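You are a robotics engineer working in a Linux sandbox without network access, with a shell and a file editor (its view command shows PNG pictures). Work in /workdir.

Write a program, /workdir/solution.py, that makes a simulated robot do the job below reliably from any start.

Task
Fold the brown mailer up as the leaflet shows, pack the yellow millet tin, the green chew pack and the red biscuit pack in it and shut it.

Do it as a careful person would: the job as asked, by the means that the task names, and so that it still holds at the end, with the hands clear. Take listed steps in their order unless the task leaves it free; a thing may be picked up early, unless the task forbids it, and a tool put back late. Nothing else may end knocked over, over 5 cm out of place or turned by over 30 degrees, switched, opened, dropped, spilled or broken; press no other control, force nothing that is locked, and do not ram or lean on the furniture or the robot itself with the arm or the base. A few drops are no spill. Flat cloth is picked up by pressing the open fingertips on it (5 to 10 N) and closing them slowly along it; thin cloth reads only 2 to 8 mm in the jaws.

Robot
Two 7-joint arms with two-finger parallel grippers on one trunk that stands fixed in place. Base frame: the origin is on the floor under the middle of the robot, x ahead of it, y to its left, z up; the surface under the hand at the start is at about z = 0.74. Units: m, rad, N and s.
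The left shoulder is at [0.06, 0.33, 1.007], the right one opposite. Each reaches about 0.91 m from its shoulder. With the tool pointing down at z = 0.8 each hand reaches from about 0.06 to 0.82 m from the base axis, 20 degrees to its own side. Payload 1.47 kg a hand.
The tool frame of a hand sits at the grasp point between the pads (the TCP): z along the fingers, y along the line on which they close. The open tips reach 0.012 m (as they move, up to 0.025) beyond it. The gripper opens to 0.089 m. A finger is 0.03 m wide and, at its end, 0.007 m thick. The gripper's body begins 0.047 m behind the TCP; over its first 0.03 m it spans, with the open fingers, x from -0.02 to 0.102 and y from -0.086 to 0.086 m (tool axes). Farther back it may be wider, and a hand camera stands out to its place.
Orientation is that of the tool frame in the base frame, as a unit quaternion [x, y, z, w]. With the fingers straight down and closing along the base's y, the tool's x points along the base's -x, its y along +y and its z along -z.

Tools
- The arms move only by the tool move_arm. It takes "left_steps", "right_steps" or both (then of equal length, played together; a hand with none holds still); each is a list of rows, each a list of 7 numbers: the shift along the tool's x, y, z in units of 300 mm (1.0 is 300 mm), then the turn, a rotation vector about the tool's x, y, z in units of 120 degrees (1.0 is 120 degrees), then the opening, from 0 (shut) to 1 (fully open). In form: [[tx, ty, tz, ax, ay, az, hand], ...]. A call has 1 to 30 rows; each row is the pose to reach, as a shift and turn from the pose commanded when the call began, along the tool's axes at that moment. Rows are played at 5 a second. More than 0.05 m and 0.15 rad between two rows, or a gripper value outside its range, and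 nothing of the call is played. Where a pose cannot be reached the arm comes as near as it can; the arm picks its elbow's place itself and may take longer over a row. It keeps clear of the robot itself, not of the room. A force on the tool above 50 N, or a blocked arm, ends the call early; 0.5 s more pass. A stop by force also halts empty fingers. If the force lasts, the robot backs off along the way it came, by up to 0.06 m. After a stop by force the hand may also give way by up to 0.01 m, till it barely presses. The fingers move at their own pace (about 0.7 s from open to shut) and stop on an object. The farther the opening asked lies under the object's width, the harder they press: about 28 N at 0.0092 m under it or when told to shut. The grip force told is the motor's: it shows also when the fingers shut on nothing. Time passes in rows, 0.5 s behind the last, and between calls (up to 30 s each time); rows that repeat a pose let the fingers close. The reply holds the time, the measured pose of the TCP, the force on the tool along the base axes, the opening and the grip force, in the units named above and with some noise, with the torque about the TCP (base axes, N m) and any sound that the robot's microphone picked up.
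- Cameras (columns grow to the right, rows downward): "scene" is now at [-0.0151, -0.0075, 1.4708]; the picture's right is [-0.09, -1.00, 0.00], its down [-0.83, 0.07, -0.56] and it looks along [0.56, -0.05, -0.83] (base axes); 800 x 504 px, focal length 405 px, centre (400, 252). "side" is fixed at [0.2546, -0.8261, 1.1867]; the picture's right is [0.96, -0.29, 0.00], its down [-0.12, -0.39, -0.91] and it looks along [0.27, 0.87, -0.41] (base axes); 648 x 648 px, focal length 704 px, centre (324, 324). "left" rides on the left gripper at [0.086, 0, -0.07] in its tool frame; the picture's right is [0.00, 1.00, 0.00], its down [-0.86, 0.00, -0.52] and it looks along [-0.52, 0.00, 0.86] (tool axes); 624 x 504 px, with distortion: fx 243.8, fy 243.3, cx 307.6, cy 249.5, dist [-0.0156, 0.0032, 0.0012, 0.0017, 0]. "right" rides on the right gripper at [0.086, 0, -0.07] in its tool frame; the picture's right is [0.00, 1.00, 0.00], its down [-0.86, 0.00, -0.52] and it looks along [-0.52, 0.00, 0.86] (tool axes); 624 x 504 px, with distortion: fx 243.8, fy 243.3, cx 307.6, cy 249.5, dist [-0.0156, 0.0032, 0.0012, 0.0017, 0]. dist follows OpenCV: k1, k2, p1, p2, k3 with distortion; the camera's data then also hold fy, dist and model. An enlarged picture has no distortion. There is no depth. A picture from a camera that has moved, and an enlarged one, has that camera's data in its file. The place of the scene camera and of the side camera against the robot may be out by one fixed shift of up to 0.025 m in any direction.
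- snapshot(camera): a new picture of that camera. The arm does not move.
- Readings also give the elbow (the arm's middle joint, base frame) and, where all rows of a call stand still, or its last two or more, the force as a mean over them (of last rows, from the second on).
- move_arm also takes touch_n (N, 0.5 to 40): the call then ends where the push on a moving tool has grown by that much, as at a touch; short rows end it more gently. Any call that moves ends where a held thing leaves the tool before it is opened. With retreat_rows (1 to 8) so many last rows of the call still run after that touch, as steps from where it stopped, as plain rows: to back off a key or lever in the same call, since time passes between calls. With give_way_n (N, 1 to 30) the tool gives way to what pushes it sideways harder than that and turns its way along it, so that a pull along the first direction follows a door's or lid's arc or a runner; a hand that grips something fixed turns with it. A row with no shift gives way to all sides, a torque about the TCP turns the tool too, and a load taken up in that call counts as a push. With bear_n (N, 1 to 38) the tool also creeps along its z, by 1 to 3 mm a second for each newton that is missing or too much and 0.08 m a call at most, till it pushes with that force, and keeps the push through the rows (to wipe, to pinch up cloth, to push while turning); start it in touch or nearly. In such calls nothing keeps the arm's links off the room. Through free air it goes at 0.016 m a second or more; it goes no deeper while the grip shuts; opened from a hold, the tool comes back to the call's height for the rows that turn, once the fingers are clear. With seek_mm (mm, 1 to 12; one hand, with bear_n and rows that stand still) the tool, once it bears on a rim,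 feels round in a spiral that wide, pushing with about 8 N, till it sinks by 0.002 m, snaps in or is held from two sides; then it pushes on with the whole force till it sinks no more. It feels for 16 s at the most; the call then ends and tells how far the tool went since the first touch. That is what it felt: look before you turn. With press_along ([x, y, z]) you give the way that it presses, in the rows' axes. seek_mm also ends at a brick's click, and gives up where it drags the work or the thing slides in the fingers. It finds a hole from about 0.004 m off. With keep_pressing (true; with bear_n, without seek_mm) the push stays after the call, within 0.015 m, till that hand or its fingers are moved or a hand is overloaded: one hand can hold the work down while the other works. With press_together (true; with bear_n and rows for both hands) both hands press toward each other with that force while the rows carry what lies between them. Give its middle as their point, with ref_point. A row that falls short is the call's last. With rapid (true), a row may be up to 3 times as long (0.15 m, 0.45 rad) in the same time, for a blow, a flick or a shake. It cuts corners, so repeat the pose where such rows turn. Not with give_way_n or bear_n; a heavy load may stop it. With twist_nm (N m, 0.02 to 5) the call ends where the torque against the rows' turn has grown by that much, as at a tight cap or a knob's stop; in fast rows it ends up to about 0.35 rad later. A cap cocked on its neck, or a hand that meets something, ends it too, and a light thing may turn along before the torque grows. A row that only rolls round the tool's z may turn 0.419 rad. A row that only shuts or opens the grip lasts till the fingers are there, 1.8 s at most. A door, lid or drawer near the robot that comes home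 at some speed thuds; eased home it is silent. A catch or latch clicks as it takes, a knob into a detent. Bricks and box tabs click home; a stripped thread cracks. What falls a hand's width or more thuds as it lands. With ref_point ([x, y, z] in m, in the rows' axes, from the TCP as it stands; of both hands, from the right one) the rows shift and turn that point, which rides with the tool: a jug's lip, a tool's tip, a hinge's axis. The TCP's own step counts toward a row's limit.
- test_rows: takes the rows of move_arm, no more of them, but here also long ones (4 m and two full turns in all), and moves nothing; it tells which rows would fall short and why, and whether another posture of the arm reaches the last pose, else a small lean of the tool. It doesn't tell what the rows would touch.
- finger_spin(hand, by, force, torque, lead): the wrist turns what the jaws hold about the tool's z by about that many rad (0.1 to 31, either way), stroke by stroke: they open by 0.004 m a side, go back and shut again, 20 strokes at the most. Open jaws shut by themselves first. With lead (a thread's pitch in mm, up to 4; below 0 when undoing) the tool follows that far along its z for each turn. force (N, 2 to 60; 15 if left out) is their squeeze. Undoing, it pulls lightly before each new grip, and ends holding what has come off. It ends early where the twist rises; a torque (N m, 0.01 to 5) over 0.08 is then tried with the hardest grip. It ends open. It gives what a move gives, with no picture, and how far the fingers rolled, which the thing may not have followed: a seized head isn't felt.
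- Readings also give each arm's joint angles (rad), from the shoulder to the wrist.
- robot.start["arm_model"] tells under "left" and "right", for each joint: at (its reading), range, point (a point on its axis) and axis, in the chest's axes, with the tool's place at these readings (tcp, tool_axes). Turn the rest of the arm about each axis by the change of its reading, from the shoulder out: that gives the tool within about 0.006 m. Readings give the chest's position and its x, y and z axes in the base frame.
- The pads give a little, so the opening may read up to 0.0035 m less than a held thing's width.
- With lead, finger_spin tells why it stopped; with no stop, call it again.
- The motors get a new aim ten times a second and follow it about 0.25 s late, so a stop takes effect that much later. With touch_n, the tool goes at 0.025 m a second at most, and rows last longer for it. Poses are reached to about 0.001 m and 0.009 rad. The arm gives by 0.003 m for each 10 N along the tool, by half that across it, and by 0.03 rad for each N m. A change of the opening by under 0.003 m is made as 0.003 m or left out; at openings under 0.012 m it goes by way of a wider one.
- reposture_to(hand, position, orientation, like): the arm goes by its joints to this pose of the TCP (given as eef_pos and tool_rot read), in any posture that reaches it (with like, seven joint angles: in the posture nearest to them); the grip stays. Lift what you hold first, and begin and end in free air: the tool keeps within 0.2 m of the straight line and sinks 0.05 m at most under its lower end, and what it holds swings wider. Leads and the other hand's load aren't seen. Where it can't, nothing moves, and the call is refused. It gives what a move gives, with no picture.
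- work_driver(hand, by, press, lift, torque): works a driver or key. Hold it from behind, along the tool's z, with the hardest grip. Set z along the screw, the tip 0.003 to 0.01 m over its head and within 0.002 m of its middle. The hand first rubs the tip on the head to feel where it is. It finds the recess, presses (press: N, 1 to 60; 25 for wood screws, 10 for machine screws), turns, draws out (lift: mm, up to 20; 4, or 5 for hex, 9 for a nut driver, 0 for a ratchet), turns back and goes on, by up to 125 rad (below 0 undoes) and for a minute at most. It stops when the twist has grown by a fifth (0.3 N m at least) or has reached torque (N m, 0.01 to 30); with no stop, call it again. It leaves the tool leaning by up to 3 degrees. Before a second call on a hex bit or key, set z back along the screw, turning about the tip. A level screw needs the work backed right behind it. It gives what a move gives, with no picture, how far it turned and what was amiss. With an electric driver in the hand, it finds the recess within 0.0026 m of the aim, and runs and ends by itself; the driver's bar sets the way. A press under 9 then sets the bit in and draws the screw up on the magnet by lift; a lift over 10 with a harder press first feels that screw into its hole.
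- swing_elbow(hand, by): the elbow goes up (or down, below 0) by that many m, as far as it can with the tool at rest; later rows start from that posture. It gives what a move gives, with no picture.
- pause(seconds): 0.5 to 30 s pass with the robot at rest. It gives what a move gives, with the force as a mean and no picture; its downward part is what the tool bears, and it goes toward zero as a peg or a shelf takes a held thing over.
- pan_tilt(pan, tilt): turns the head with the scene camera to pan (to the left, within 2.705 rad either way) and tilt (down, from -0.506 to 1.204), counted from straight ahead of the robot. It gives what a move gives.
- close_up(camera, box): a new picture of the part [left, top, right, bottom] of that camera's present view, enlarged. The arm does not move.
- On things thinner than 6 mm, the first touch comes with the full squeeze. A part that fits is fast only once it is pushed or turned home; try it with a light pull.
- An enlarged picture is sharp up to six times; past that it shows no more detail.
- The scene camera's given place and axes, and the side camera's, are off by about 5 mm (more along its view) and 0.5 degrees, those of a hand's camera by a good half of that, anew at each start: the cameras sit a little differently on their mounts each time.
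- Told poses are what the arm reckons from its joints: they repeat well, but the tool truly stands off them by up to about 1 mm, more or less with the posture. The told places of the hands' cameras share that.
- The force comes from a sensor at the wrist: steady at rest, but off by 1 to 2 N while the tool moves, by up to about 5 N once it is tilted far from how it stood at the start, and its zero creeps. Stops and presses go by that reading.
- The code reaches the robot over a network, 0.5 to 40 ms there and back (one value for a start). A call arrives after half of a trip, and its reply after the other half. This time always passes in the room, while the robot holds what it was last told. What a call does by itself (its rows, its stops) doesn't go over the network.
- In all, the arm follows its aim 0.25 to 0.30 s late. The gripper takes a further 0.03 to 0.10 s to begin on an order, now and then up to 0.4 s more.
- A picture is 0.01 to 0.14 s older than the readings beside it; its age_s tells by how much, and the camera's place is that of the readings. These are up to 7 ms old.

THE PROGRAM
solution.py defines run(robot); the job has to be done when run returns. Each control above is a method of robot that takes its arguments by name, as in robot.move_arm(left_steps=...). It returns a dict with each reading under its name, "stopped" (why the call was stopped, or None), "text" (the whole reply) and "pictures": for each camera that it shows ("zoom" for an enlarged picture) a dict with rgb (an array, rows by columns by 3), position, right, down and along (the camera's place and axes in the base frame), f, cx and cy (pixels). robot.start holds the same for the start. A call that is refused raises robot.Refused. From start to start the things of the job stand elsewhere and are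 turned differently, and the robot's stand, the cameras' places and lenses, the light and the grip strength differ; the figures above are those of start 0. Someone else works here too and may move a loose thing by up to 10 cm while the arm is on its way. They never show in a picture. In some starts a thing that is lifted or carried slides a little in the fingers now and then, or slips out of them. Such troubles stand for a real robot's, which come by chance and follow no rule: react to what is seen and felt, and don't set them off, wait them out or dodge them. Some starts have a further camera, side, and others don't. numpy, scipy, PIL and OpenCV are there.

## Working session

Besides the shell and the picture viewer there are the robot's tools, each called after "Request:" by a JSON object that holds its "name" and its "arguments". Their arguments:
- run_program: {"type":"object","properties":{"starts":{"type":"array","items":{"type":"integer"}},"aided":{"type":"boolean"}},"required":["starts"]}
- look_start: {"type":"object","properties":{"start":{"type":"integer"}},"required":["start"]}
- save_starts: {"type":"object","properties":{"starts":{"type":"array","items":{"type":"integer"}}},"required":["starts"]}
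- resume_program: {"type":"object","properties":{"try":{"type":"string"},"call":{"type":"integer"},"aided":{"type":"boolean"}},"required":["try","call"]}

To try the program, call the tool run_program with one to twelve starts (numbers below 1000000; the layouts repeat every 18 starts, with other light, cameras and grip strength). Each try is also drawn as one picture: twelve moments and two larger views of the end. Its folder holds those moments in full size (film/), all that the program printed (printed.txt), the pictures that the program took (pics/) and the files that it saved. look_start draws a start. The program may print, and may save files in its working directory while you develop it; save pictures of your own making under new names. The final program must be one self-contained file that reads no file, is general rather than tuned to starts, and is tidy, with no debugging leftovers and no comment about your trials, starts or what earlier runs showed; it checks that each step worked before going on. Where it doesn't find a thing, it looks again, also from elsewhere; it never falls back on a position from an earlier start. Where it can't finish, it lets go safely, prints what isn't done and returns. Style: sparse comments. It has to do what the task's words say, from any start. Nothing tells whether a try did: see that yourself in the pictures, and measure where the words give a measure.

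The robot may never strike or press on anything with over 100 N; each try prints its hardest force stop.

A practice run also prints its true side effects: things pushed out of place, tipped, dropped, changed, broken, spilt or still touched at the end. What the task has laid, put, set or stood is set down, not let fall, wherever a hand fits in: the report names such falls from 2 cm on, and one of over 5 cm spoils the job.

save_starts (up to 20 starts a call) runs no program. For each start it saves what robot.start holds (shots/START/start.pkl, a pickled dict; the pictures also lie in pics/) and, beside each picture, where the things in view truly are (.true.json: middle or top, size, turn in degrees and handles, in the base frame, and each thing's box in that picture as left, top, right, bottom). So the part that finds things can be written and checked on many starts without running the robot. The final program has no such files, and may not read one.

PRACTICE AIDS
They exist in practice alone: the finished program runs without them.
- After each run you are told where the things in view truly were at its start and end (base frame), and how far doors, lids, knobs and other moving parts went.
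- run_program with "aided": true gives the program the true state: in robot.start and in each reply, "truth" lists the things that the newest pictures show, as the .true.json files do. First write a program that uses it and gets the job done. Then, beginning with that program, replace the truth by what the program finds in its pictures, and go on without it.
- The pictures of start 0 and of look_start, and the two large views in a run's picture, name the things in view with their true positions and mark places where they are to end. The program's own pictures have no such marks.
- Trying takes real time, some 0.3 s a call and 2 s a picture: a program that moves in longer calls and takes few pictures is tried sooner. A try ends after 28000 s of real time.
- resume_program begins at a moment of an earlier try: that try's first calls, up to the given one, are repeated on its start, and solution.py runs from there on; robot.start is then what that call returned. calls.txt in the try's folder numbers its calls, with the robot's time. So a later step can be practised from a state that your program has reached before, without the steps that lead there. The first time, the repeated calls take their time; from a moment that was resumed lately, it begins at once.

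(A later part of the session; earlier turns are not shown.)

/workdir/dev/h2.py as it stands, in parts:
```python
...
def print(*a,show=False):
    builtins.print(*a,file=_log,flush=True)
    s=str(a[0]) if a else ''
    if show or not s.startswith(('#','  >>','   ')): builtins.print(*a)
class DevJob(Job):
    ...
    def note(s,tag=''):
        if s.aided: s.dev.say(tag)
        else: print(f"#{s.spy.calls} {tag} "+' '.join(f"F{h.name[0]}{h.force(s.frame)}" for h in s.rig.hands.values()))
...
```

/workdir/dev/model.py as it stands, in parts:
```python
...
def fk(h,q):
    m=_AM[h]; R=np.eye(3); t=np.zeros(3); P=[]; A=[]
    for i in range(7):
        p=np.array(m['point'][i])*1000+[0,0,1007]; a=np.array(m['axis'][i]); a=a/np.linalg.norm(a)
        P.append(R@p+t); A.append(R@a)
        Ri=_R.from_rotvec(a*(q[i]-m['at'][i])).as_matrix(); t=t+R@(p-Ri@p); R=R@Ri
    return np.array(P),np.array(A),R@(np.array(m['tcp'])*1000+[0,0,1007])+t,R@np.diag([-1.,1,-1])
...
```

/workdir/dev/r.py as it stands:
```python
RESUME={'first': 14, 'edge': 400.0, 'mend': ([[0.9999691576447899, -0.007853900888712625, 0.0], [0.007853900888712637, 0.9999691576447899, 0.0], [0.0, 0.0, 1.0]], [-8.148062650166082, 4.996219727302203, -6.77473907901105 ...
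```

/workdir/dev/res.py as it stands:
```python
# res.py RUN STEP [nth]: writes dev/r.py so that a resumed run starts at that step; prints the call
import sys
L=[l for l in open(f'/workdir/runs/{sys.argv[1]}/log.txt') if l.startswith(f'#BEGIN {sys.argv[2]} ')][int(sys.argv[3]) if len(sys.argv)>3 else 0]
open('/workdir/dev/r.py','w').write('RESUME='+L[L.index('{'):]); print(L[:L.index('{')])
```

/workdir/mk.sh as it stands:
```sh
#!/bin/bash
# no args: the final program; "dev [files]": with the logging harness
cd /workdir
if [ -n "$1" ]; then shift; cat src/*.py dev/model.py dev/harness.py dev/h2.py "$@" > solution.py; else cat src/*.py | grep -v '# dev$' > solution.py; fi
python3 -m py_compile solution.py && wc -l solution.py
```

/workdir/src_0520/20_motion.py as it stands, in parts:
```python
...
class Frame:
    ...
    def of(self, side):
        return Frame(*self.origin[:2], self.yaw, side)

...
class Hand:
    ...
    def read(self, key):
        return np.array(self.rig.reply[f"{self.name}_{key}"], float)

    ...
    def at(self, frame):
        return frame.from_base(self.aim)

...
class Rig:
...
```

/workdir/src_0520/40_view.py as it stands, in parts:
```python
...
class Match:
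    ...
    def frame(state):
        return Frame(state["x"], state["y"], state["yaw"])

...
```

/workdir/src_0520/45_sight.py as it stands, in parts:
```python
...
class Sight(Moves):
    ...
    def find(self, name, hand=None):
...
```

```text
truly, parts that move: brown mailer right inner wall turns from 90 (shut) to 0 (open) degrees: 0 at the start, -0.1 to 109.4 on the way, 88.9 at the end; brown mailer right wall top turns from 90 (shut) to 0 (open) degrees: 0 at the start, 0 to 99.4 on the way, 90.5 at the end; brown mailer right outer wall turns from 90 (shut) to 0 (open) degrees: -0 at the start, -0 to 90.4 on the way, 89.6 at the end; brown mailer right back ear turns from 90 (shut) to 0 (open) degrees: 0 at the start, -14.8 to 160.2 on the way, 89.5 at the end; brown mailer right front ear turns from 90 (shut) to 0 (open) degrees: -0 at the start, -4.3 to 167.1 on the way, 89.5 at the end; brown mailer left wall top turns from 90 (shut) to 0 (open) degrees: 0 at the start, -0.6 to 97.7 on the way, 91.6 at the end; brown mailer left outer wall turns from 90 (shut) to 0 (open) degrees: -0 at the start, -0 to 90.4 on the way, 89.6 at the end; brown mailer left inner wall turns from 90 (shut) to 0 (open) degrees: 0 at the start, 0 to 109.4 on the way, 87.7 at the end
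0@20 1@76 2@118 3@153 4@183 5@205 6@228 7@264 8@299 9@320 10@347 11@368 12@373 13@391 14@416 The mailer is folded, packed and shut.
END 439  [array([58.3, -1. , 11. ]), array([-59.7,  -3.4,  11. ]), array([ 3.3,  1.3, 11. ])]

start 310: the program ran to its end; ended at 812 s after 440 calls; force stops 0; side effects: none; picture: runs/070_start310/film.png
truly, at the start (base frame, m): brown mailer middle [0.493, 0.005, 0.741], turned -80.0 degrees; yellow millet tin middle [0.658, 0.289, 0.748], turned -5.0 degrees; brown mailer inside top [0.497, 0.005, 0.743], turned -80.0 degrees; green chew pack middle [0.63, -0.179, 0.748], turned 116.0 degrees; red biscuit pack middle [0.618, -0.366, 0.748], turned -173.0 degrees; brown mailer left wall top middle [0.464, 0.17, 0.741], turned to 0.0 degrees (shut 90.0, open 0.0); brown mailer left outer wall middle [0.471, 0.134, 0.741], turned to -0.0 degrees (shut 90.0, open 0.0); brown mailer left inner wall middle [0.458, 0.205, 0.741], turned to 0.0 degrees (shut 90.0, open 0.0); brown mailer left front ear middle [0.386, 0.108, 0.741], turned to -0.0 degrees (shut 90.0, open 0.0); brown mailer left back ear middle [0.559, 0.138, 0.741], turned to 0.0 degrees (shut 90.0, open 0.0); brown mailer front wall middle [0.405, -0.01, 0.741], turned to 0.0 degrees (shut 90.0, open 0.0); brown mailer back wall middle [0.582, 0.02, 0.741], turned to -0.0 degrees (shut 90.0, open 0.0); brown mailer right front ear middle [0.427, -0.129, 0.741], turned to -0.0 degrees (shut 90.0, open 0.0); brown mailer left lid wing middle [0.649, 0.145, 0.741], turned to 0.0 degrees (shut 90.0, open 0.0); brown mailer right inner wall middle [0.528, -0.196, 0.741], turned to 0.0 degrees (shut 90.0, open 0.0); brown mailer right wall top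 middle [0.522, -0.161, 0.741], turned to 0.0 degrees (shut 90.0, open 0.0)
truly, at the end (base frame, m): brown mailer middle [0.51, 0.001, 0.741], turned -92.0 degrees; yellow millet tin middle [0.517, -0.002, 0.751], turned 168.0 degrees; brown mailer inside top [0.514, 0.0, 0.743], turned -92.0 degrees; green chew pack middle [0.507, -0.058, 0.751], turned 176.0 degrees; red biscuit pack middle [0.511, 0.061, 0.751], turned -2.0 degrees; brown mailer right wall top middle [0.507, -0.095, 0.808], turned to 90.2 degrees (shut 90.0, open 0.0); brown mailer left wall top middle [0.514, 0.096, 0.808], turned to 88.6 degrees (shut 90.0, open 0.0); brown mailer right front ear middle [0.475, -0.093, 0.773], turned to 89.5 degrees (shut 90.0, open 0.0); brown mailer right outer wall middle [0.507, -0.098, 0.775], turned to 89.6 degrees (shut 90.0, open 0.0); brown mailer right lid wing middle [0.507, -0.086, 0.782], turned to 90.1 degrees (shut 90.0, open 0.0); brown mailer right inner wall middle [0.507, -0.091, 0.775], turned to 89.2 degrees (shut 90.0, open 0.0); brown mailer left front ear middle [0.482, 0.097, 0.773], turned to 89.5 degrees (shut 90.0, open 0.0); brown mailer right back ear middle [0.537, -0.096, 0.773], turned to 89.5 degrees (shut 90.0, open 0.0); brown mailer left outer wall middle [0.514, 0.099, 0.775], turned to 89.6 degrees (shut 90.0, open 0.0); brown mailer left lid wing middle [0.514, 0.088, 0.782], turned to 89.5 degrees (shut 90.0, open 0.0); brown mailer left inner wall middle [0.514, 0.092, 0.775], turned to 90.8 degrees (shut 90.0, open 0.0)
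truly, parts that move: brown mailer left wall top turns from 90 (shut) to 0 (open) degrees: 0 at the start, -0.6 to 94.6 on the way, 88.6 at the end; brown mailer left outer wall turns from 90 (shut) to 0 (open) degrees: -0 at the start, -0 to 90.4 on the way, 89.6 at the end; brown mailer left inner wall turns from 90 (shut) to 0 (open) degrees: 0 at the start, 0 to 109.6 on the way, 90.8 at the end; brown mailer left front ear turns from 90 (shut) to 0 (open) degrees: -0 at the start, -4.9 to 167.5 on the way, 89.5 at the end; brown mailer left back ear turns from 90 (shut) to 0 (open) degrees: 0 at the start, -13.8 to 158.7 on the way, 89.5 at the end; brown mailer front wall turns from 90 (shut) to 0 (open) degrees: 0 at the start, 0 to 139.3 on the way, 89.2 at the end; brown mailer back wall turns from 90 (shut) to 0 (open) degrees: -0 at the start, -0 to 143.5 on the way, 91.1 at the end; brown mailer right front ear turns from 90 (shut) to 0 (open) degrees: -0 at the start, -4.9 to 167.5 on the way, 89.5 at the end
0@20 1@65 2@114 3@154 4@184 5@206 6@229 7@266 8@302 9@325 10@348 11@369 12@374 13@392 14@417 The mailer is folded, packed and shut.
END 440  [array([58.7, -1.2, 11. ]), array([-60.3,  -1.5,  11. ]), array([ 2.4,  6.8, 11. ])]

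start 311: the program ran to its end; ended at 963 s after 518 calls; force stops 0; side effects: none; picture: runs/070_start311/film.png
truly, at the start (base frame, m): brown mailer middle [0.557, -0.012, 0.741], turned -50.0 degrees; yellow millet tin middle [0.484, 0.37, 0.748], turned 56.0 degrees; brown mailer inside top [0.56, -0.009, 0.743], turned -50.0 degrees; green chew pack middle [0.596, -0.335, 0.748], turned 160.0 degrees; red biscuit pack middle [0.744, -0.271, 0.748], turned 94.0 degrees; brown mailer left inner wall middle [0.426, 0.144, 0.741], turned to 0.0 degrees (shut 90.0, open 0.0); brown mailer left wall top middle [0.449, 0.116, 0.741], turned to -0.0 degrees (shut 90.0, open 0.0); brown mailer left outer wall middle [0.472, 0.089, 0.741], turned to -0.0 degrees (shut 90.0, open 0.0); brown mailer left back ear middle [0.547, 0.137, 0.741], turned to 0.0 degrees (shut 90.0, open 0.0); brown mailer left front ear middle [0.412, 0.023, 0.741], turned to -0.0 degrees (shut 90.0, open 0.0); brown mailer left lid wing middle [0.621, 0.188, 0.741], turned to 0.0 degrees (shut 90.0, open 0.0); brown mailer back wall middle [0.626, 0.046, 0.741], turned to -0.0 degrees (shut 90.0, open 0.0); brown mailer front wall middle [0.489, -0.07, 0.741], turned to 0.0 degrees (shut 90.0, open 0.0); brown mailer lid middle [0.693, 0.102, 0.741], turned to -0.0 degrees (shut 90.0, open 0.0); brown mailer right front ear middle [0.567, -0.161, 0.741], turned to -0.0 degrees (shut 90.0, open 0.0); brown mailer tuck flap middle [0.757, 0.157, 0.741], turned to -0.0 degrees (shut 90.0, open 0.0)
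truly, at the end (base frame, m): brown mailer middle [0.513, 0.0, 0.741], turned -90.0 degrees; yellow millet tin middle [0.523, -0.003, 0.751], turned 175.0 degrees; brown mailer inside top [0.517, 0.0, 0.743], turned -90.0 degrees; green chew pack middle [0.511, -0.058, 0.751], turned -1.0 degrees; red biscuit pack middle [0.515, 0.054, 0.751], turned -1.0 degrees; brown mailer right wall top middle [0.512, -0.095, 0.808], turned to 90.1 degrees (shut 90.0, open 0.0); brown mailer left wall top middle [0.514, 0.096, 0.808], turned to 89.4 degrees (shut 90.0, open 0.0); brown mailer right front ear middle [0.48, -0.095, 0.773], turned to 89.5 degrees (shut 90.0, open 0.0); brown mailer right outer wall middle [0.512, -0.098, 0.775], turned to 89.6 degrees (shut 90.0, open 0.0); brown mailer right lid wing middle [0.513, -0.087, 0.783], turned to 90.3 degrees (shut 90.0, open 0.0); brown mailer right inner wall middle [0.512, -0.091, 0.775], turned to 89.3 degrees (shut 90.0, open 0.0); brown mailer left front ear middle [0.482, 0.096, 0.773], turned to 89.5 degrees (shut 90.0, open 0.0); brown mailer left outer wall middle [0.514, 0.099, 0.775], turned to 89.6 degrees (shut 90.0, open 0.0); brown mailer left lid wing middle [0.514, 0.088, 0.783], turned to 89.4 degrees (shut 90.0, open 0.0); brown mailer right back ear middle [0.543, -0.095, 0.773], turned to 89.5 degrees (shut 90.0, open 0.0); brown mailer left inner wall middle [0.514, 0.092, 0.775], turned to 90.0 degrees (shut 90.0, open 0.0)
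truly, parts that move: brown mailer left inner wall turns from 90 (shut) to 0 (open) degrees: 0 at the start, 0 to 109.6 on the way, 90 at the end; brown mailer left wall top turns from 90 (shut) to 0 (open) degrees: -0 at the start, -0.5 to 95.4 on the way, 89.4 at the end; brown mailer left outer wall turns from 90 (shut) to 0 (open) degrees: -0 at the start, -0 to 90.4 on the way, 89.6 at the end; brown mailer left back ear turns from 90 (shut) to 0 (open) degrees: 0 at the start, -15 to 160.3 on the way, 89.5 at the end; brown mailer left front ear turns from 90 (shut) to 0 (open) degrees: -0 at the start, -1.1 to 167.4 on the way, 89.5 at the end; brown mailer left lid wing turns from 90 (shut) to 0 (open) degrees: 0 at the start, -0.5 to 171.1 on the way, 89.4 at the end; brown mailer back wall turns from 90 (shut) to 0 (open) degrees: -0 at the start, -0 to 144 on the way, 91.2 at the end; brown mailer front wall turns from 90 (shut) to 0 (open) degrees: 0 at the start, 0 to 135.3 on the way, 89.2 at the end
0@20 1@40 2@100 3@140 4@173 4@195 5@216 6@239 7@275 8@310 packing the green chew pack: stopped in row 6 (right hand): the held thing left the tool; the commanded pose is now the measured one
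8@326 9@347 packing the red biscuit pack: stopped in row 12 (right hand): the held thing left the tool; the commanded pose is now the measured one
9@367 10@397 packing the yellow millet tin: stopped in row 12 (left hand): the held thing left the tool; the commanded pose is now the measured one
10@415 11@440 #442 inside v61 gre[58.3 -1.8 90.1]e[0.9 0.3] red[-65.6   1.1  89.3]e[-6.  -0.7] yel[ 2.9  9.4 89.3]e[0.4 0.1]
12@452 #470 look v65 0.84 at 508,4,-92 err[-2.4  2.5]/-1.7  | Rwing=93
13@470 #474 look v66 0.94 at 508,4,-94 err[-3.5 -1. ]/-2.7  | 
14@495 The mailer is folded, packed and shut.
END 518  [array([58.3, -1.5, 11. ]), array([-53.7,   1.6,  11. ]), array([ 3.3, 10. , 11. ])]
```

```bash
cd /workdir; for r in 304 306; do echo == $r; awk '/^#BEGIN 3/{n++} n==1&&!/BEGIN 4/{print} /BEGIN 4/{exit}' runs/070_start$r/log.txt | sed -E "s/'mend.*//" | cut -c1-175 | head -22; done; echo; echo == 300;  awk '/^#BEGIN 3/{n++} n==1&&!/BEGIN 4/{print} /BEGIN 4/{exit}' runs/070_start300/log.txt | sed -E "s/'mend.*//" | cut -c1-175 | head -22
```

```text
== 304
#BEGIN 3 140 creasing the long walls {'first': 3, 'edge': 400.0, 
#145 look v18 0.94 at 479,-40,-90 err[0.8 0.1]/-0.1  | back=45 front=45
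#147 122 d[-0.7 -0.3]/-0.4 Rwing=6 lid=6 Fr[0.  0.9 1.1] Fl[ 0.6 -1.9 18.3]
#149 over 142 d[-0.6 -0.6]/-0.4 RbE=-3 Rwing=1 back=137 lid=1 LbE=-3 Fr[-0.1  3.8  4.3] Fl[ 0.4 -1.8 18.1]
#150 over 148 d[-0.6 -0.6]/-0.4 RbE=-7 back=140 LbE=-7 Fr[0.4 5.  7.9] Fl[ 0.4 -1.4 17.5]
#151 over 153 d[-0.6 -0.6]/-0.4 RbE=-13 back=143 LbE=-13 Fr[ 0.9  3.9 12. ] Fl[ 0.4 -1.4 17.9]
#153 free d[-0.6 -1. ]/-0.4 RbE=-1 back=78 LbE=-1 Fl[ 0.5 -1.4 17.9]
#156 look v19 0.98 at 479,-40,-90 err[0.  1.1]/-0.1  | back=78 front=42
  >>#158 stopped in row 17 (left hand): the held thing left the tool; the commanded pose is now the measured one
#159 122 d[-6.1 69.6]/17.7 back=72 front=44 Fl[-0.  3. 16.]
#161 over 142 d[-6.1 69.6]/17.7  Fl[-0.3  2.6 16.4]
#162 over 148 d[-6.1 69.6]/17.7  Fl[-0.2  2.7 16.4]
#163 over 153 d[-6.1 69.6]/17.7 front=41 Fl[-0.1  2.6 16.3]
#164 free d[-6.1 69.4]/17.7  Fl[-0.4  2.7 16.1]
#170 look v20 0.92 at 543,-36,-73 err[-0.  -5.1]/-0.6  | back=63 front=45
#170 CHECK d[-0.   5.1]/0.6 back=72 front=41
== 306
#BEGIN 3 126 creasing the long walls {'first': 3, 'edge': 301.0, 
#130 look v14 0.98 at 406,-1,-90 err[-0.8  0.6]/-0.1  | back=45 front=45
#132 122 d[ 0.9 -1. ]/-0.3 lid=6 Rwing=6 Fr[0.2 0.5 1.3] Fl[ 0.6 -2.7 20.4]
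#134 over 142 d[ 1.  -1.1]/-0.3 LbE=-2 back=137 RbE=-2 lid=1 Rwing=1 Fr[0.4 3.4 5.1] Fl[-0.1 -2.  19.9]
#135 over 148 d[ 1.  -1.1]/-0.3 LbE=-7 back=140 RbE=-7 Fr[0.9 4.1 9.1] Fl[ 0.1 -2.2 19.9]
#136 over 153 d[ 1.  -1.1]/-0.3 LbE=-12 back=143 RbE=-12 Fr[ 1.8  3.6 12.5] Fl[ 0.1 -2.  19.9]
#138 free d[ 1.  -1.8]/-0.2 LbE=-1 back=77 RbE=-1 Fl[ 0.3 -2.  20.1]
#141 look v15 0.99 at 405,-1,-90 err[-0.8  0.7]/-0.0  | back=78 front=45
#143 122 d[1.  2.6]/0.8 front=123 Fr[-0.4 -3.2  0.1] Fl[ 0.8 -1.  19.9]
#145 over 142 d[1.  3.4]/0.8 RfE=-4 LfE=-4 front=138 Fr[ 0.2 -5.9  4.6] Fl[ 0.8 -0.5 19.6]
#146 over 148 d[0.6 5.6]/1.4 RfE=-9 LfE=-9 back=76 front=141 Fr[ 0.9 -6.4  7.5] Fl[ 1.3 -0.4 19.1]
#147 over 153 d[0.6 6. ]/1.4 RfE=-16 LfE=-16 front=145 Fr[ 2.4 -8.6 12.3] Fl[ 1.6 -0.1 18.8]
#148 free d[0.6 5.6]/1.4 RfE=-4 LfE=-4 front=80 Fl[ 1.  -0.2 19. ]
  >>#151 stopped in row 5 (left hand): the held thing left the tool; the commanded pose is now the measured one
#155 look v16 0.93 at 410,61,-94 err[-1.7 -0.3]/0.1 back=96/76 lid=0/31 | back=96 front=81
#155 CHECK d[1.7 0.3]/-0.1 RfE=-4 LfE=-4 back=76 front=80 lid=31 flap=5

== 300
#BEGIN 3 146 creasing the long walls {'first': 3, 'edge': 345.0, 
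#150 look v21 0.91 at 450,-15,-88 err[ 0.2 -4.3]/0.1  | back=45 front=48
#152 122 d[-0.4  4.3]/0.4 Rwing=6 lid=6 Fl[-1.  -2.1 18.7]
#154 over 142 d[-0.1  3.5]/-0.2 RbE=-5 Rwing=2 back=139 LbE=-5 lid=1 Fr[0.3 4.3 5.5] Fl[-0.9 -2.1 18.9]
#155 over 148 d[-0.2  3.3]/-0.2 RbE=-10 back=142 LbE=-10 Fr[1.3 4.9 9.8] Fl[-1.  -2.2 18.5]
#157 free d[-0.3  2.9]/-0.3 RbE=-0 Rwing=-1 back=71 LbE=-0 Fl[-1.1 -2.8 19.5]
#160 look v22 0.98 at 450,-14,-89 err[-0.6 -3.4]/-0.3  | back=69 front=45
#162 122 d[0.3 7. ]/1.1 front=118 Fr[-0.5 -3.3  0. ] Fl[-0.1 -1.6 18.8]
#164 over 142 d[0.3 7. ]/1.1 RfE=-2 LfE=-2 front=136 Fr[ 0.6 -4.8  3.2] Fl[-0.2 -1.4 18.6]
#165 over 148 d[0.5 8. ]/1.2 RfE=-6 LfE=-6 front=140 Fr[ 1.5 -6.2  7. ] Fl[ 0.3 -1.  18.6]
#166 over 153 d[0.5 8.2]/1.3 RfE=-12 LfE=-12 front=143 Fr[ 2.9 -7.7 10.8] Fl[-0.1 -0.8 18.6]
#167 free d[0.5 8.2]/1.3 RfE=-1 LfE=-1 front=79 Fl[ 0.3 -1.3 18.7]
  >>#170 stopped in row 5 (left hand): the held thing left the tool; the commanded pose is now the measured one
#174 look v23 0.98 at 456,-13,-88 err[-0.9 -2.6]/-0.1  | back=69 front=78
#174 CHECK d[0.9 2.6]/0.1 front=79 back=71 Fl[ 0.2  1.2 -0.2]
```

```bash
cd /workdir; sed -n 146,157p runs/070_start306/calls.txt; sed -n 165,175p runs/070_start300/calls.txt; ls runs/070_start306 runs/070_start306/film; grep -n ">>" runs/070_start306/log.txt | cut -c1-200 | head -20
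```

```text
146 252.5 s move_arm
147 253.7 s move_arm
148 257.1 s move_arm
149 259.8 s move_arm
150 262.3 s reposture_to
151 263.5 s move_arm
152 265.1 s move_arm
153 267.2 s move_arm
154 271.6 s reposture_to
155 271.7 s close_up
156 275.4 s move_arm
157 277.7 s move_arm
165 277.2 s move_arm
166 278.5 s move_arm
167 282.1 s move_arm
168 284.6 s move_arm
169 287.1 s reposture_to
170 288.4 s move_arm
171 289.2 s move_arm
172 291.4 s move_arm
173 296.1 s reposture_to
174 296.2 s close_up
175 300.0 s move_arm
runs/070_start306:
calls.txt
film
film.png
log.txt
pics
printed.txt
shots.png
solution.py
v000.jpg
v001.jpg
v002.jpg
v003.jpg
v004.jpg
v005.jpg
v006.jpg
v007.jpg
v008.jpg
v009.jpg
v010.jpg
v011.jpg
v012.jpg
v013.jpg
v014.jpg
v015.jpg
v016.jpg
v017.jpg
v018.jpg
v019.jpg
v020.jpg
v021.jpg
v022.jpg
v023.jpg
v024.jpg
v025.jpg
v026.jpg
v027.jpg
v028.jpg
views.pkl

runs/070_start306/film:
00_0s.png
01_21s.png
02_46s.png
03_75s.png
04_102s.png
05_131s.png
06_164s.png
07_210s.png
08_262s.png
09_350s.png
10_439s.png
11_543s.png
9:  >>#34 stopped in row 6 (left hand): the force on the tool changed by as much as was asked; the commanded pose now lies on the row's line, as far along as the tool got
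64:  >>#151 stopped in row 5 (left hand): the held thing left the tool; the commanded pose is now the measured one
99:  >>#209 stopped in row 5 (left hand): the held thing left the tool; the commanded pose is now the measured one
108:  >>#227 heard: click, click
114:  >>#241 stopped in row 3 (left hand): the force on the tool changed by as much as was asked; the commanded pose now lies on the row's line, as far along as the tool got
126:  >>#260 stopped in row 4 (left hand): the force on the tool changed by as much as was asked; the commanded pose now lies on the row's line, as far along as the tool got
132:  >>#269 stopped in row 3 (left hand): the force on the tool changed by as much as was asked; the commanded pose now lies on the row's line, as far along as the tool got
138:  >>#278 stopped in row 3 (left hand): the force on the tool changed by as much as was asked; the commanded pose now lies on the row's line, as far along as the tool got
```

```bash
cd /workdir; cat > dev/i4.py <<'E'
_make=make
def make(robot,cls=None):
    j=_make(robot,cls)
    _play=Rig.play
    def play(s,hands,path,options):
        r=_play(s,hands,path,options); j.note('play '+' '.join(f"{h.name[0]}{h.at(j.frame)}" for h in hands)); return r
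    Rig.play=play
    _un=Hand.unwind
    def un(s,*a):
        q=s.read('joint angles'); _un(s,*a); j.note(f"unwind {s.name} {np.degrees(q).round()} {np.degrees(s.read('joint angles')).round()}")
    Hand.unwind=un
    return j
_steps=DevJob.steps
DevJob.steps=lambda s:list(_steps(s))[:4]
E
python3 dev/res.py 070_start306 3; ./mk.sh dev dev/r.py dev/i4.py
```

```text
#BEGIN 3 126 creasing the long walls 
1737 solution.py
```

Request:
{"name": "resume_program", "arguments": {"try": "070_start306", "call": 126, "aided": true}}

```text
start 306: the program ran to its end; ended at 272 s after 30 calls; force stops 0; side effects: none; picture: runs/071_start306/film.png
truly, at the start (base frame, m): brown mailer middle [0.453, -0.07, 0.741], turned -69.0 degrees; yellow millet tin middle [0.6, 0.274, 0.748], turned 97.0 degrees; brown mailer inside top [0.457, -0.068, 0.743], turned -69.0 degrees; green chew pack middle [0.386, -0.354, 0.748], turned 30.0 degrees; red biscuit pack middle [0.571, -0.404, 0.748], turned -151.0 degrees; brown mailer left wall top middle [0.393, 0.087, 0.741], turned to 0.0 degrees (shut 90.0, open 0.0); brown mailer left back ear middle [0.493, 0.074, 0.741], turned to 0.0 degrees (shut 90.0, open 0.0); brown mailer left inner wall middle [0.38, 0.12, 0.741], turned to 0.0 degrees (shut 90.0, open 0.0); brown mailer left outer wall middle [0.406, 0.053, 0.741], turned to -0.0 degrees (shut 90.0, open 0.0); brown mailer left lid wing middle [0.579, 0.098, 0.741], turned to 0.0 degrees (shut 90.0, open 0.0); brown mailer right front ear middle [0.414, -0.213, 0.741], turned to -0.0 degrees (shut 90.0, open 0.0); brown mailer right inner wall middle [0.527, -0.26, 0.741], turned to 0.0 degrees (shut 90.0, open 0.0); brown mailer right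 wall top middle [0.514, -0.226, 0.741], turned to 0.0 degrees (shut 90.0, open 0.0); brown mailer left front ear middle [0.328, 0.011, 0.741], turned to -0.0 degrees (shut 90.0, open 0.0); brown mailer right outer wall middle [0.501, -0.192, 0.741], turned to -0.0 degrees (shut 90.0, open 0.0); brown mailer back wall middle [0.537, -0.037, 0.741], turned to -0.0 degrees (shut 90.0, open 0.0)
truly, at the end (base frame, m): brown mailer middle [0.409, -0.002, 0.742], turned -89.0 degrees; yellow millet tin middle [0.597, 0.38, 0.748], turned 97.0 degrees; brown mailer inside top [0.413, -0.002, 0.743], turned -89.0 degrees; green chew pack middle [0.386, -0.354, 0.748], turned 30.0 degrees; red biscuit pack middle [0.571, -0.404, 0.748], turned -151.0 degrees; brown mailer left lid wing middle [0.491, 0.111, 0.859], turned to 0.0 degrees (shut 90.0, open 0.0); brown mailer right lid wing middle [0.495, -0.112, 0.86], turned to 1.4 degrees (shut 90.0, open 0.0); brown mailer left back ear middle [0.471, 0.119, 0.772], turned to -0.7 degrees (shut 90.0, open 0.0); brown mailer left inner wall middle [0.405, 0.202, 0.742], turned to 0.5 degrees (shut 90.0, open 0.0); brown mailer left wall top middle [0.406, 0.166, 0.742], turned to -0.5 degrees (shut 90.0, open 0.0); brown mailer right back ear middle [0.476, -0.121, 0.772], turned to -0.7 degrees (shut 90.0, open 0.0); brown mailer right inner wall middle [0.413, -0.205, 0.742], turned to -0.1 degrees (shut 90.0, open 0.0); brown mailer tuck flap middle [0.512, 0.0, 0.941], turned to 0.0 degrees (shut 90.0, open 0.0); brown mailer right wall top middle [0.412, -0.17, 0.742], turned to 0.2 degrees (shut 90.0, open 0.0); brown mailer left front ear middle [0.344, 0.117, 0.772], turned to -3.5 degrees (shut 90.0, open 0.0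); brown mailer left outer wall middle [0.407, 0.13, 0.742], turned to 0.0 degrees (shut 90.0, open 0.0)
truly, parts that move: brown mailer left wall top turns from 90 (shut) to 0 (open) degrees: 0 at the start, -0.5 to 0.4 on the way, -0.5 at the end; brown mailer left back ear turns from 90 (shut) to 0 (open) degrees: 0 at the start, -11.8 to 0 on the way, -0.7 at the end; brown mailer left inner wall turns from 90 (shut) to 0 (open) degrees: 0 at the start, 0 to 0.6 on the way, 0.5 at the end; brown mailer left outer wall turns from 90 (shut) to 0 (open) degrees: -0 at the start, -0.3 to 0.1 on the way, 0 at the end; brown mailer left lid wing turns from 90 (shut) to 0 (open) degrees: 0 at the start, 0 to 0 on the way, 0 at the end; brown mailer right front ear turns from 90 (shut) to 0 (open) degrees: -0 at the start, -15.7 to 0.1 on the way, -3.5 at the end; brown mailer right inner wall turns from 90 (shut) to 0 (open) degrees: 0 at the start, -0.1 to 0 on the way, -0.1 at the end; brown mailer right wall top turns from 90 (shut) to 0 (open) degrees: 0 at the start, 0 to 0.3 on the way, 0.2 at the end
3@1 The mailer is folded, packed and shut.
END 30 front=80 back=76 Louter=0 LfE=-4 LbE=-1 RfE=-4 Router=0 RbE=-1 lid=1 Ltop=-0 Rtop=0 Linner=0 Lwing=0 Rwing=1 Rinner=-0 flap=0 [array([351.4, -29. ,   8. ]), array([404.6, 155.1,   8. ]), array([-378.8,  194.8,    8. ])]
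```

```bash
cd /workdir; tail -18 runs/071_start306/log.txt | cut -c1-230
```

```text
#20 over 142 d[1.  3.1]/0.9  Fr[ 1.5 -5.4  4.7] Fl[ 0.6  0.  19.1]
#21 play r[ -35.   -15.1   32.4 -360.    12.     0.     0. ] d[1.  4.1]/0.9 front=142 LfE=-9 RfE=-9 Fr[ 1.1 -7.3  8.1] Fl[ 0.9  0.3 18.9]
#21 over 148 d[1.  4.1]/0.9  Fr[ 1.1 -7.3  8.1] Fl[ 0.9  0.3 18.9]
#22 play r[ -35.   -12.6   28.2 -360.    12.     0.     0. ] d[1.  4.9]/0.9 front=145 back=76 LfE=-16 RfE=-16 Fr[ 2.5 -8.6 11.3] Fl[ 0.9  0.8 18.5]
#22 over 153 d[1.  4.9]/0.9  Fr[ 2.5 -8.6 11.3] Fl[ 0.9  0.8 18.5]
#23 play r[ -35.  -100.1   84.  -360.    12.     0.     0. ] d[1.  4.9]/0.9 front=80 LfE=-4 RfE=-4 Fl[ 0.8  0.2 18.7]
#23 free d[1.  4.9]/0.9  Fl[ 0.8  0.2 18.7]
#24 play r[ 249.    45.6  230.  -360.     0.     0.     0. ] d[1.  4.7]/1.2  Fl[ 1.1  0.  18.6]
#25 unwind right [ 42. -17. -27. 128.  -8.  68. 109.] [ 47. -18. -31. 128. -10.  68.  20.] d[1.  4.7]/1.2  Fl[ 0.9  0.3 19. ]
  >>#26 stopped in row 5 (left hand): the held thing left the tool; the commanded pose is now the measured one
#26 play l[-184.7    0.5   18.7  180.8  -24.9   -0.3   88. ] d[1.  4.7]/1.2 
#27 play l[-184.5    1.5   24.3  180.9  -25.    -0.4   88. ] r[ 249.    45.6  230.  -270.     0.     0.     0. ] d[1.  4.7]/1.2 
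#28 play l[-251.    45.4  230.   180.     0.     0.    88. ] d[1.1 4.3]/1.0  Fl[ 0.3  1.  -0.7]
#29 unwind left [-44.  47.  92. 100. 133. -84. -35.] [ 45. -16. -30. 129.  -9.  66. -71.] d[1.1 4.3]/1.0  Fl[ 0.4  1.  -0.7]
#30 look v2 0.98 at 409,-1,-89 err[-1.1 -0.1]/0.2  | back=75 front=81
The mailer is folded, packed and shut.
#30 CHECK end d[1.1 0.1]/-0.2 front=80 back=76 LfE=-4 RfE=-4 Fl[ 0.4  1.  -0.7]
END 30 front=80 back=76 Louter=0 LfE=-4 LbE=-1 RfE=-4 Router=0 RbE=-1 lid=1 Ltop=-0 Rtop=0 Linner=0 Lwing=0 Rwing=1 Rinner=-0 flap=0 [array([351.4, -29. ,   8. ]), array([404.6, 155.1,   8. ]), array([-378.8,  194.8,    8. ])]
```

View /workdir/runs/070_start306/v016.jpg

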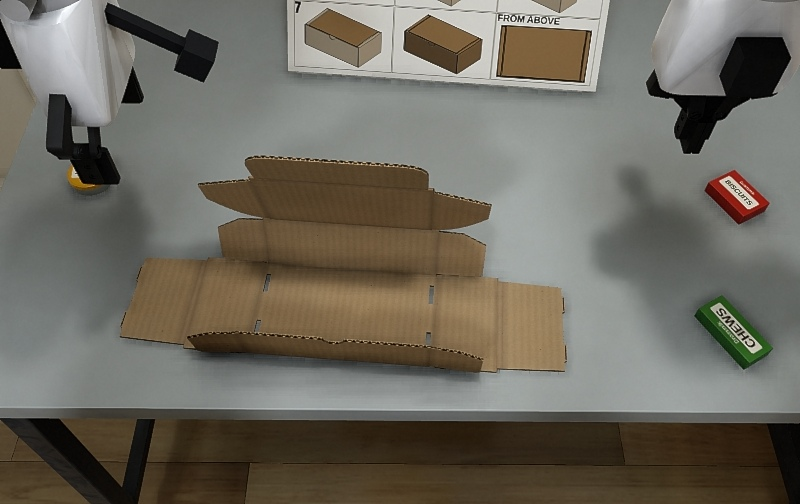

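```bash
cd /workdir; cat > dev/i4.py <<'E'
_make=make
def make(robot,cls=None):
    j=_make(robot,cls); last={}
    def q(h,tag):
        a=np.degrees(h.read('joint angles'))
        if h not in last or np.abs(a-last[h])[:6].max()>12 or tag!='play':
            print(f"#{j.spy.calls} Q {tag} {h.name[0]} {h.at(j.frame.of(h.side)).round().astype(int)} {a.round().astype(int)}"); last[h]=a
    _play=Rig.play
    def play(s,hands,path,options):
        r=_play(s,hands,path,options); [q(h,'play') for h in hands]; return r
    Rig.play=play
    _un=Hand.unwind
    def un(s,*a):
        q(s,'from'); _un(s,*a); q(s,'to')
    Hand.unwind=un
    return j
E
python3 dev/res.py 070_start306 1; ./mk.sh dev dev/r.py dev/i4.py
```

```text
#BEGIN 1 40 raising the front wall 
1739 solution.py
```

Request:
{"name": "resume_program", "arguments": {"try": "070_start306", "call": 40, "aided": true}}

```text
start 306: the program ran to its end; ended at 788 s after 370 calls; force stops 0; side effects: none; picture: runs/072_start306/film.png
truly, at the start (base frame, m): brown mailer middle [0.453, -0.07, 0.741], turned -69.0 degrees; yellow millet tin middle [0.6, 0.274, 0.748], turned 97.0 degrees; brown mailer inside top [0.457, -0.068, 0.743], turned -69.0 degrees; green chew pack middle [0.386, -0.354, 0.748], turned 30.0 degrees; red biscuit pack middle [0.571, -0.404, 0.748], turned -151.0 degrees; brown mailer left wall top middle [0.393, 0.087, 0.741], turned to 0.0 degrees (shut 90.0, open 0.0); brown mailer left back ear middle [0.493, 0.074, 0.741], turned to 0.0 degrees (shut 90.0, open 0.0); brown mailer left inner wall middle [0.38, 0.12, 0.741], turned to 0.0 degrees (shut 90.0, open 0.0); brown mailer left outer wall middle [0.406, 0.053, 0.741], turned to -0.0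 degrees (shut 90.0, open 0.0); brown mailer left lid wing middle [0.579, 0.098, 0.741], turned to 0.0 degrees (shut 90.0, open 0.0); brown mailer right front ear middle [0.414, -0.213, 0.741], turned to -0.0 degrees (shut 90.0, open 0.0); brown mailer right inner wall middle [0.527, -0.26, 0.741], turned to 0.0 degrees (shut 90.0, open 0.0); brown mailer right wall top middle [0.514, -0.226, 0.741], turned to 0.0 degrees (shut 90.0, open 0.0); brown mailer left front ear middle [0.328, 0.011, 0.741], turned to -0.0 degrees (shut 90.0, open 0.0); brown mailer right outer wall middle [0.501, -0.192, 0.741], turned to -0.0 degrees (shut 90.0, open 0.0); brown mailer back wall middle [0.537, -0.037, 0.741], turned to -0.0 degrees (shut 90.0, open 0.0)
truly, at the end (base frame, m): brown mailer middle [0.511, -0.001, 0.741], turned -90.0 degrees; yellow millet tin middle [0.513, -0.006, 0.751], turned -83.0 degrees; brown mailer inside top [0.515, -0.001, 0.743], turned -90.0 degrees; green chew pack middle [0.51, -0.062, 0.751], turned 179.0 degrees; red biscuit pack middle [0.513, 0.055, 0.751], turned 0.0 degrees; brown mailer right wall top middle [0.511, -0.097, 0.808], turned to 90.3 degrees (shut 90.0, open 0.0); brown mailer left wall top middle [0.512, 0.094, 0.807], turned to 92.3 degrees (shut 90.0, open 0.0); brown mailer right front ear middle [0.479, -0.096, 0.773], turned to 89.5 degrees (shut 90.0, open 0.0); brown mailer right outer wall middle [0.511, -0.1, 0.775], turned to 89.6 degrees (shut 90.0, open 0.0); brown mailer right lid wing middle [0.511, -0.088, 0.783], turned to 90.4 degrees (shut 90.0, open 0.0); brown mailer right inner wall middle [0.511, -0.093, 0.775], turned to 89.1 degrees (shut 90.0, open 0.0); brown mailer left front ear middle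 [0.48, 0.094, 0.773], turned to 89.5 degrees (shut 90.0, open 0.0); brown mailer left outer wall middle [0.512, 0.097, 0.775], turned to 89.6 degrees (shut 90.0, open 0.0); brown mailer left lid wing middle [0.512, 0.086, 0.783], turned to 89.1 degrees (shut 90.0, open 0.0); brown mailer right back ear middle [0.541, -0.097, 0.773], turned to 89.5 degrees (shut 90.0, open 0.0); brown mailer left inner wall middle [0.512, 0.09, 0.775], turned to 87.1 degrees (shut 90.0, open 0.0)
truly, parts that move: brown mailer left wall top turns from 90 (shut) to 0 (open) degrees: 0 at the start, -0.5 to 98.8 on the way, 92.3 at the end; brown mailer left back ear turns from 90 (shut) to 0 (open) degrees: 0 at the start, -12.6 to 158.3 on the way, 89.5 at the end; brown mailer left inner wall turns from 90 (shut) to 0 (open) degrees: 0 at the start, 0 to 109.6 on the way, 87.1 at the end; brown mailer left outer wall turns from 90 (shut) to 0 (open) degrees: -0 at the start, -0 to 90.4 on the way, 89.6 at the end; brown mailer left lid wing turns from 90 (shut) to 0 (open) degrees: 0 at the start, -0.1 to 171.5 on the way, 89.1 at the end; brown mailer right front ear turns from 90 (shut) to 0 (open) degrees: -0 at the start, -15.7 to 167.5 on the way, 89.5 at the end; brown mailer right inner wall turns from 90 (shut) to 0 (open) degrees: 0 at the start, -0.1 to 109 on the way, 89.1 at the end; brown mailer right wall top turns from 90 (shut) to 0 (open) degrees: 0 at the start, 0 to 99.4 on the way, 90.3 at the end
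1@1 2@53 3@89 4@118 5@140 6@163 7@201 8@234 9@255 10@278 11@299 12@304 13@322 14@347 The mailer is folded, packed and shut.
END 370  [array([60.7, -1. , 11. ]), array([-56.3,   1.4,  11. ]), array([ 4.7,  1.7, 11. ])]
```

```bash
cd /workdir; grep -E " Q .* l |BEGIN" runs/072_start306/log.txt | sed -E "s/\{.*//; s/ +/ /g" | awk '/BEGIN 4/{exit} {print}' | cut -c1-130;  python3 - <<'E'
import re,numpy as np
L=[l for l in open('/workdir/runs/072_start306/log.txt') if ' Q from' in l or ' Q to' in l]
g=lambda l:np.array(re.findall(r'-?\d+',l.split('] [')[1]),int)
for a,b in zip(L[::2],L[1::2]):
    d=np.abs(g(a)-g(b))[:6].max()
    if d>30: print(re.sub(' +',' ',a.strip()),g(b))
E
```

```text
#BEGIN 1 1 raising the front wall 
#4 Q play l [ 298 111 230 -243 0 0 74] [ 42 -16 -27 128 -8 67 13]
#4 Q from l [ 298 111 230 -243 0 0 74] [ 42 -16 -27 128 -8 67 13]
#5 Q to l [ 298 111 230 -249 0 0 74] [ 44 -17 -30 128 -9 67 19]
#6 Q play l [ 135 0 16 -270 15 0 0] [ 53 10 -14 145 38 15 25]
#12 Q play l [ 216 43 2 -240 13 7 0] [ 36 10 -13 145 39 27 -21]
#23 Q play l [ 251 45 230 -270 0 0 0] [ 30 -16 -17 128 -5 67 16]
#23 Q from l [ 251 45 230 -270 0 0 0] [ 30 -16 -17 128 -5 67 16]
#24 Q to l [ 251 45 230 -360 0 0 0] [ 43 -17 -29 128 -9 67 109]
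#25 Q play l [ 0 8 22 -360 25 10 0] [ 54 20 -20 128 56 41 79]
#BEGIN 2 53 raising the back wall 
#54 Q play l [ 0 0 22 -360 20 -25 0] [ 86 21 -32 132 138 0 12]
#BEGIN 3 89 creasing the long walls 
#90 Q play l [ 185 0 21 -360 25 0 88] [-53 58 79 128 126 -40 -32]
#116 Q play l [ 251 46 230 -359 0 0 88] [-44 44 90 100 135 -83 -37]
#116 Q from l [ 251 46 230 -359 0 0 88] [-44 44 90 100 135 -83 -37]
#117 Q to l [ 251 46 230 -179 0 0 88] [ 44 -17 -29 129 -9 65 -71]
#116 Q from l [ 251 46 230 -359 0 0 88] [-44 44 90 100 135 -83 -37] [ 44 -17 -29 129  -9  65 -71]
#161 Q from r [ 250 -50 230 -181 0 0 30] [ 86 -37 -61 126 -33 76 -50] [  46  -17  -31  127  -10   68 -160]
#195 Q from l [ 250 -53 230 -270 0 0 30] [ 0 15 14 94 176 -71 -165] [  46  -17  -31  127  -10   68 -160]
#222 Q from r [ 250 -53 230 -270 0 0 30] [ 0 15 14 94 176 -72 -165] [ 44 -17 -29 128  -9  67  19]
#341 Q from l [ 250 -61 230 -337 0 0 30] [ 13 -15 -1 128 0 67 78] [ 44 -17 -29 128  -9  68  20]
```

```bash
cd /workdir; grep -n "^def \|^class " dev/model.py dev/ik.py dev/off.py | head -40; sed -n '/^def fk/,/^def /p' dev/model.py | head -24
```

```text
dev/model.py:5:def fk(h,q):
dev/model.py:12:def capsules(h,q):
dev/model.py:15:def _box(x0,x1,y0,y1,z0,z1,x2=None,d=4.):
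dev/model.py:20:def _bar(a,b,r,hx):
dev/model.py:25:def hand_cloud(o):
dev/model.py:41:def cloud(p):
dev/model.py:43:def hand_hand(p,q):
dev/model.py:46:def _seg(P,a,b):
dev/model.py:48:def arm_arm(qs,ps):
dev/model.py:56:def hand_card(p,frame,angles):
dev/ik.py:4:def ik(p,q0,h='right',nom=None,it=60):
dev/ik.py:15:def track(poses,x0,y0=0,nom=NOM):
dev/ik.py:23:def show(tag,poses,xs=(385,510)):
dev/off.py:4:def ik(p,q0,h='right',nom=None,it=60):
dev/off.py:15:def track(poses,x0,y0=0,nom=NOM):
dev/off.py:23:def show(tag,poses,xs=(385,510)):
dev/off.py:30:def clear(p,ang,skip=(),side=RIGHT):
def fk(h,q):
    m=_AM[h]; R=np.eye(3); t=np.zeros(3); P=[]; A=[]
    for i in range(7):
        p=np.array(m['point'][i])*1000+[0,0,1007]; a=np.array(m['axis'][i]); a=a/np.linalg.norm(a)
        P.append(R@p+t); A.append(R@a)
        Ri=_R.from_rotvec(a*(q[i]-m['at'][i])).as_matrix(); t=t+R@(p-Ri@p); R=R@Ri
    return np.array(P),np.array(A),R@(np.array(m['tcp'])*1000+[0,0,1007])+t,R@np.diag([-1.,1,-1])
def capsules(h,q):
```

```bash
cd /workdir; sed -n 1,4p dev/model.py | cut -c1-200; ./mk.sh dev >/dev/null; mkdir -p /tmp/w; cd /tmp/w; python3 - <<'E'
import sys; sys.path.insert(0,'/workdir')
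from solution import *
import builtins
for h,a,b in [('left',[-44,47,92,100,133,-84,-35],[45,-16,-30,129,-9,66,-71]),('left',[0,15,14,94,176,-71,-165],[46,-17,-31,127,-10,68,-160]),('right',[0,15,14,94,176,-72,-165],[44,-17,-29,128,-9,67,19])]:
    builtins.print(h)
    for t in np.linspace(0,1,6):
        q=np.radians(np.array(a)*(1-t)+np.array(b)*t); P,A,p,R=fk(h,q); builtins.print('  ',(p-[0,0,740]).round(),R[:,2].round(2))
E
```

```text
import numpy as np
from scipy.spatial.transform import Rotation as _R
_AM={'left':{'at':[0.75032,-0.27838,-0.09966,2.03418,-0.02793,1.38492,-2.48133],'point':[[0.06,0.33,0.0],[0.06,0.33,0.0],[0.0011,0.3849,0.2817],[0.0414,0.3545,0.2961],[0.32,0.1411,0.3088],[0.32,0.1411
'right':{'at':[1.32296,-0.70337,-0.73688,2.12564,-0.44942,1.57603,-2.42653],'point':[[0.06,-0.33,0.0],[0.06,-0.33,0.0],[0.0135,-0.5137,0.2234],[0.055,-0.4936,0.2486],[0.3354,-0.2947,0.3202],[0.3354,-0
left
   [453. 250. 241.] [ 0. -0. -1.]
   [602. 216. 202.] [ 0.6  0.1 -0.8]
   [679. 131. 254.] [ 0.8 -0.2 -0.6]
   [646.  62. 285.] [ 0.6 -0.5 -0.6]
   [555. 104. 270.] [ 0.3 -0.3 -0.9]
   [448. 247. 239.] [-0.  0. -1.]
left
   [453. 253. 254.] [ 0.  0. -1.]
   [591. 349. 306.] [ 0.6  0.3 -0.7]
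   [683. 310. 419.] [ 0.9  0.  -0.4]
   [671. 193. 442.] [ 0.8 -0.4 -0.4]
   [571. 150. 352.] [ 0.4 -0.5 -0.8]
   [452. 251. 256.] [ 0.  0. -1.]
right
   [ 449. -254.  255.] [-0. -0. -1.]
   [ 586. -351.  304.] [ 0.6 -0.3 -0.7]
   [ 680. -314.  414.] [ 0.9 -0.1 -0.4]
   [ 671. -197.  438.] [ 0.8  0.4 -0.4]
   [ 571. -150.  349.] [ 0.4  0.5 -0.8]
   [ 450. -248.  252.] [ 0. -0. -1.]
```

```bash
cd /workdir; cat > dev/slide.py <<'E'
import sys,re,glob
for r in sorted(sum((glob.glob(f'/workdir/runs/{a}*') for a in sys.argv[1:]),[])):
    t=open(r+'/log.txt').read(); t=t[t.find('#BEGIN 3'):]; t=t[:t.find('#BEGIN 4')] if '#BEGIN 4' in t else t
    o=[]
    for l in t.split('\n'):
        m=re.match(r'#\d+ (122|free) d\[ *(\S+) +(\S+?) *\]/(\S+)',l)
        if m: o.append(f"{float(m[3]):.0f}/{m[4]}")
        m=re.match(r'#\d+ look .*\| (back=\d+ front=\d+)',l)
        if m: o.append(m[1].replace('back=','b').replace(' front=','f'))
    print(r[-3:],' '.join(o))
E
python3 dev/slide.py 070 058; sed -n '/^def hand_cloud/,/^def cloud/p' dev/model.py | cut -c1-220
```

```text
200 b42f42 -0/-0.4 -1/-0.2 b78f42 4/0.5 7/1.4 b75f78
201 b45f45 2/0.2 1/0.1 b81f45 4/1.2 7/1.9 b78f81
202 b42f48 -1/-0.8 -1/-0.4 b75f45 2/1.0 5/1.5 b75f81
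203 b42f48 1/-0.5 -0/-0.6 b78f45 1/0.4 4/1.1 b75f78
204 b45f45 0/1.0 -1/0.2 b78f45 3/1.2 5/1.6 b75f75
205 b42f45 -0/-0.4 -1/-0.6 b78f45 4/1.2 7/1.7 b75f81
206 b42f45 0/0.3 -0/-0.0 b78f42 1/0.8 5/1.7 b75f78
207 b42f45 1/-0.0 -1/-0.5 b78f45 4/0.7 8/1.7 b78f78
208 b45f45 1/-0.4 -0/-0.6 b78f45 3/0.7 8/1.8 b75f81
209 b45f45 -0/0.0 -1/-0.5 b78f45 3/0.4 6/1.3 b78f81
210 b45f45 0/-0.4 -1/-0.4 b84f42 4/1.7 4/1.8 b81f78
211 b42f48 0/0.1 -1/0.2 b78f45 2/1.2 4/1.6 b75f78
300 b45f48 4/0.4 3/-0.3 b69f45 7/1.1 8/1.3 b69f78
301 b42f45 0/-0.5 -0/-0.2 b78f45 5/0.9 5/0.7 b78f78
302 b42f45 1/-0.1 0/0.0 b84f45 3/1.0 8/2.2 b81f81
303 b45f45 -0/-0.0 -2/-0.5 b75f45 3/0.7 5/1.4 b72f75
304 b45f45 -0/-0.4 -1/-0.4 b78f42 70/17.7 69/17.7 b63f45 b66f45 b66f45 b66f45 b66f45 b66f45 b66f45 b66f45 b66f45
305 b45f45 2/0.1 1/-0.3 b78f45 5/0.9 5/0.9 b78f75
306 b45f45 -1/-0.3 -2/-0.2 b78f45 3/0.8 6/1.4 b96f81
307 b42f45 -1/-0.7 -1/-0.7 b81f45 2/1.3 6/2.2 b78f81
308 b45f45 0/-0.3 -1/-0.1 b78f45 4/0.8 8/1.8 b75f84
309 b45f48 2/-0.4 1/-0.6 b78f45 17/5.0 18/5.0 b75f75
310 b42f48 2/-1.0 1/-0.9 b78f45 17/4.3 17/4.5 b75f75
311 b45f45 -1/-0.7 -2/-0.7 b78f45 27/7.9 27/7.9 b75f75
def hand_cloud(o):
    k=int(round(o))
    if k not in _cache:
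        w=k/2; t=np.sqrt(55**2-(w-9)**2)-29.9; parts={}
        tips=[];fing=[]
        for s in (1,-1):
            tips.append(_box(-15,15,w,w+6,t-40,t,d=3)*[1,s,1]); tips.append(_box(-8,8,w+6,w+13,t-40,t-10,d=3)*[1,s,1])
            ko=np.array([w+26,t-61]); d=ko-[35,-91]; d/=np.linalg.norm(d); el=np.array([35,-91])+d*46+np.array([d[1],-d[0]])*20
            fing+= [b*[1,s,1] for b in (_bar((w+11,t-46),ko,6,8),_bar((w+11,t-46),(20,-76),6,14),_bar(ko,el,6,6),_bar(el,(35,-91),6,6))]
        parts['tip']=np.vstack(tips); parts['link']=np.vstack(fing)
        parts['body']=np.vstack([_box(-25,25,-52,52,-150,-47,38/25,6),_box(-57,-34,-18,18,-121,-83,d=6)])
        parts['cam']=np.vstack([_box(76,106,-13,13,-100,-64,d=6),np.linspace((35,0,-128),(85,0,-92),12)])
        a=np.linspace(0,6.28,30); parts['wrist']=np.array([(39*np.cos(b),39*np.sin(b),z) for b in a for z in np.arange(-250,-145,10)])
        _cache[k]=parts
    return _cache[k]
from scipy.spatial import cKDTree
def cloud(p):
```

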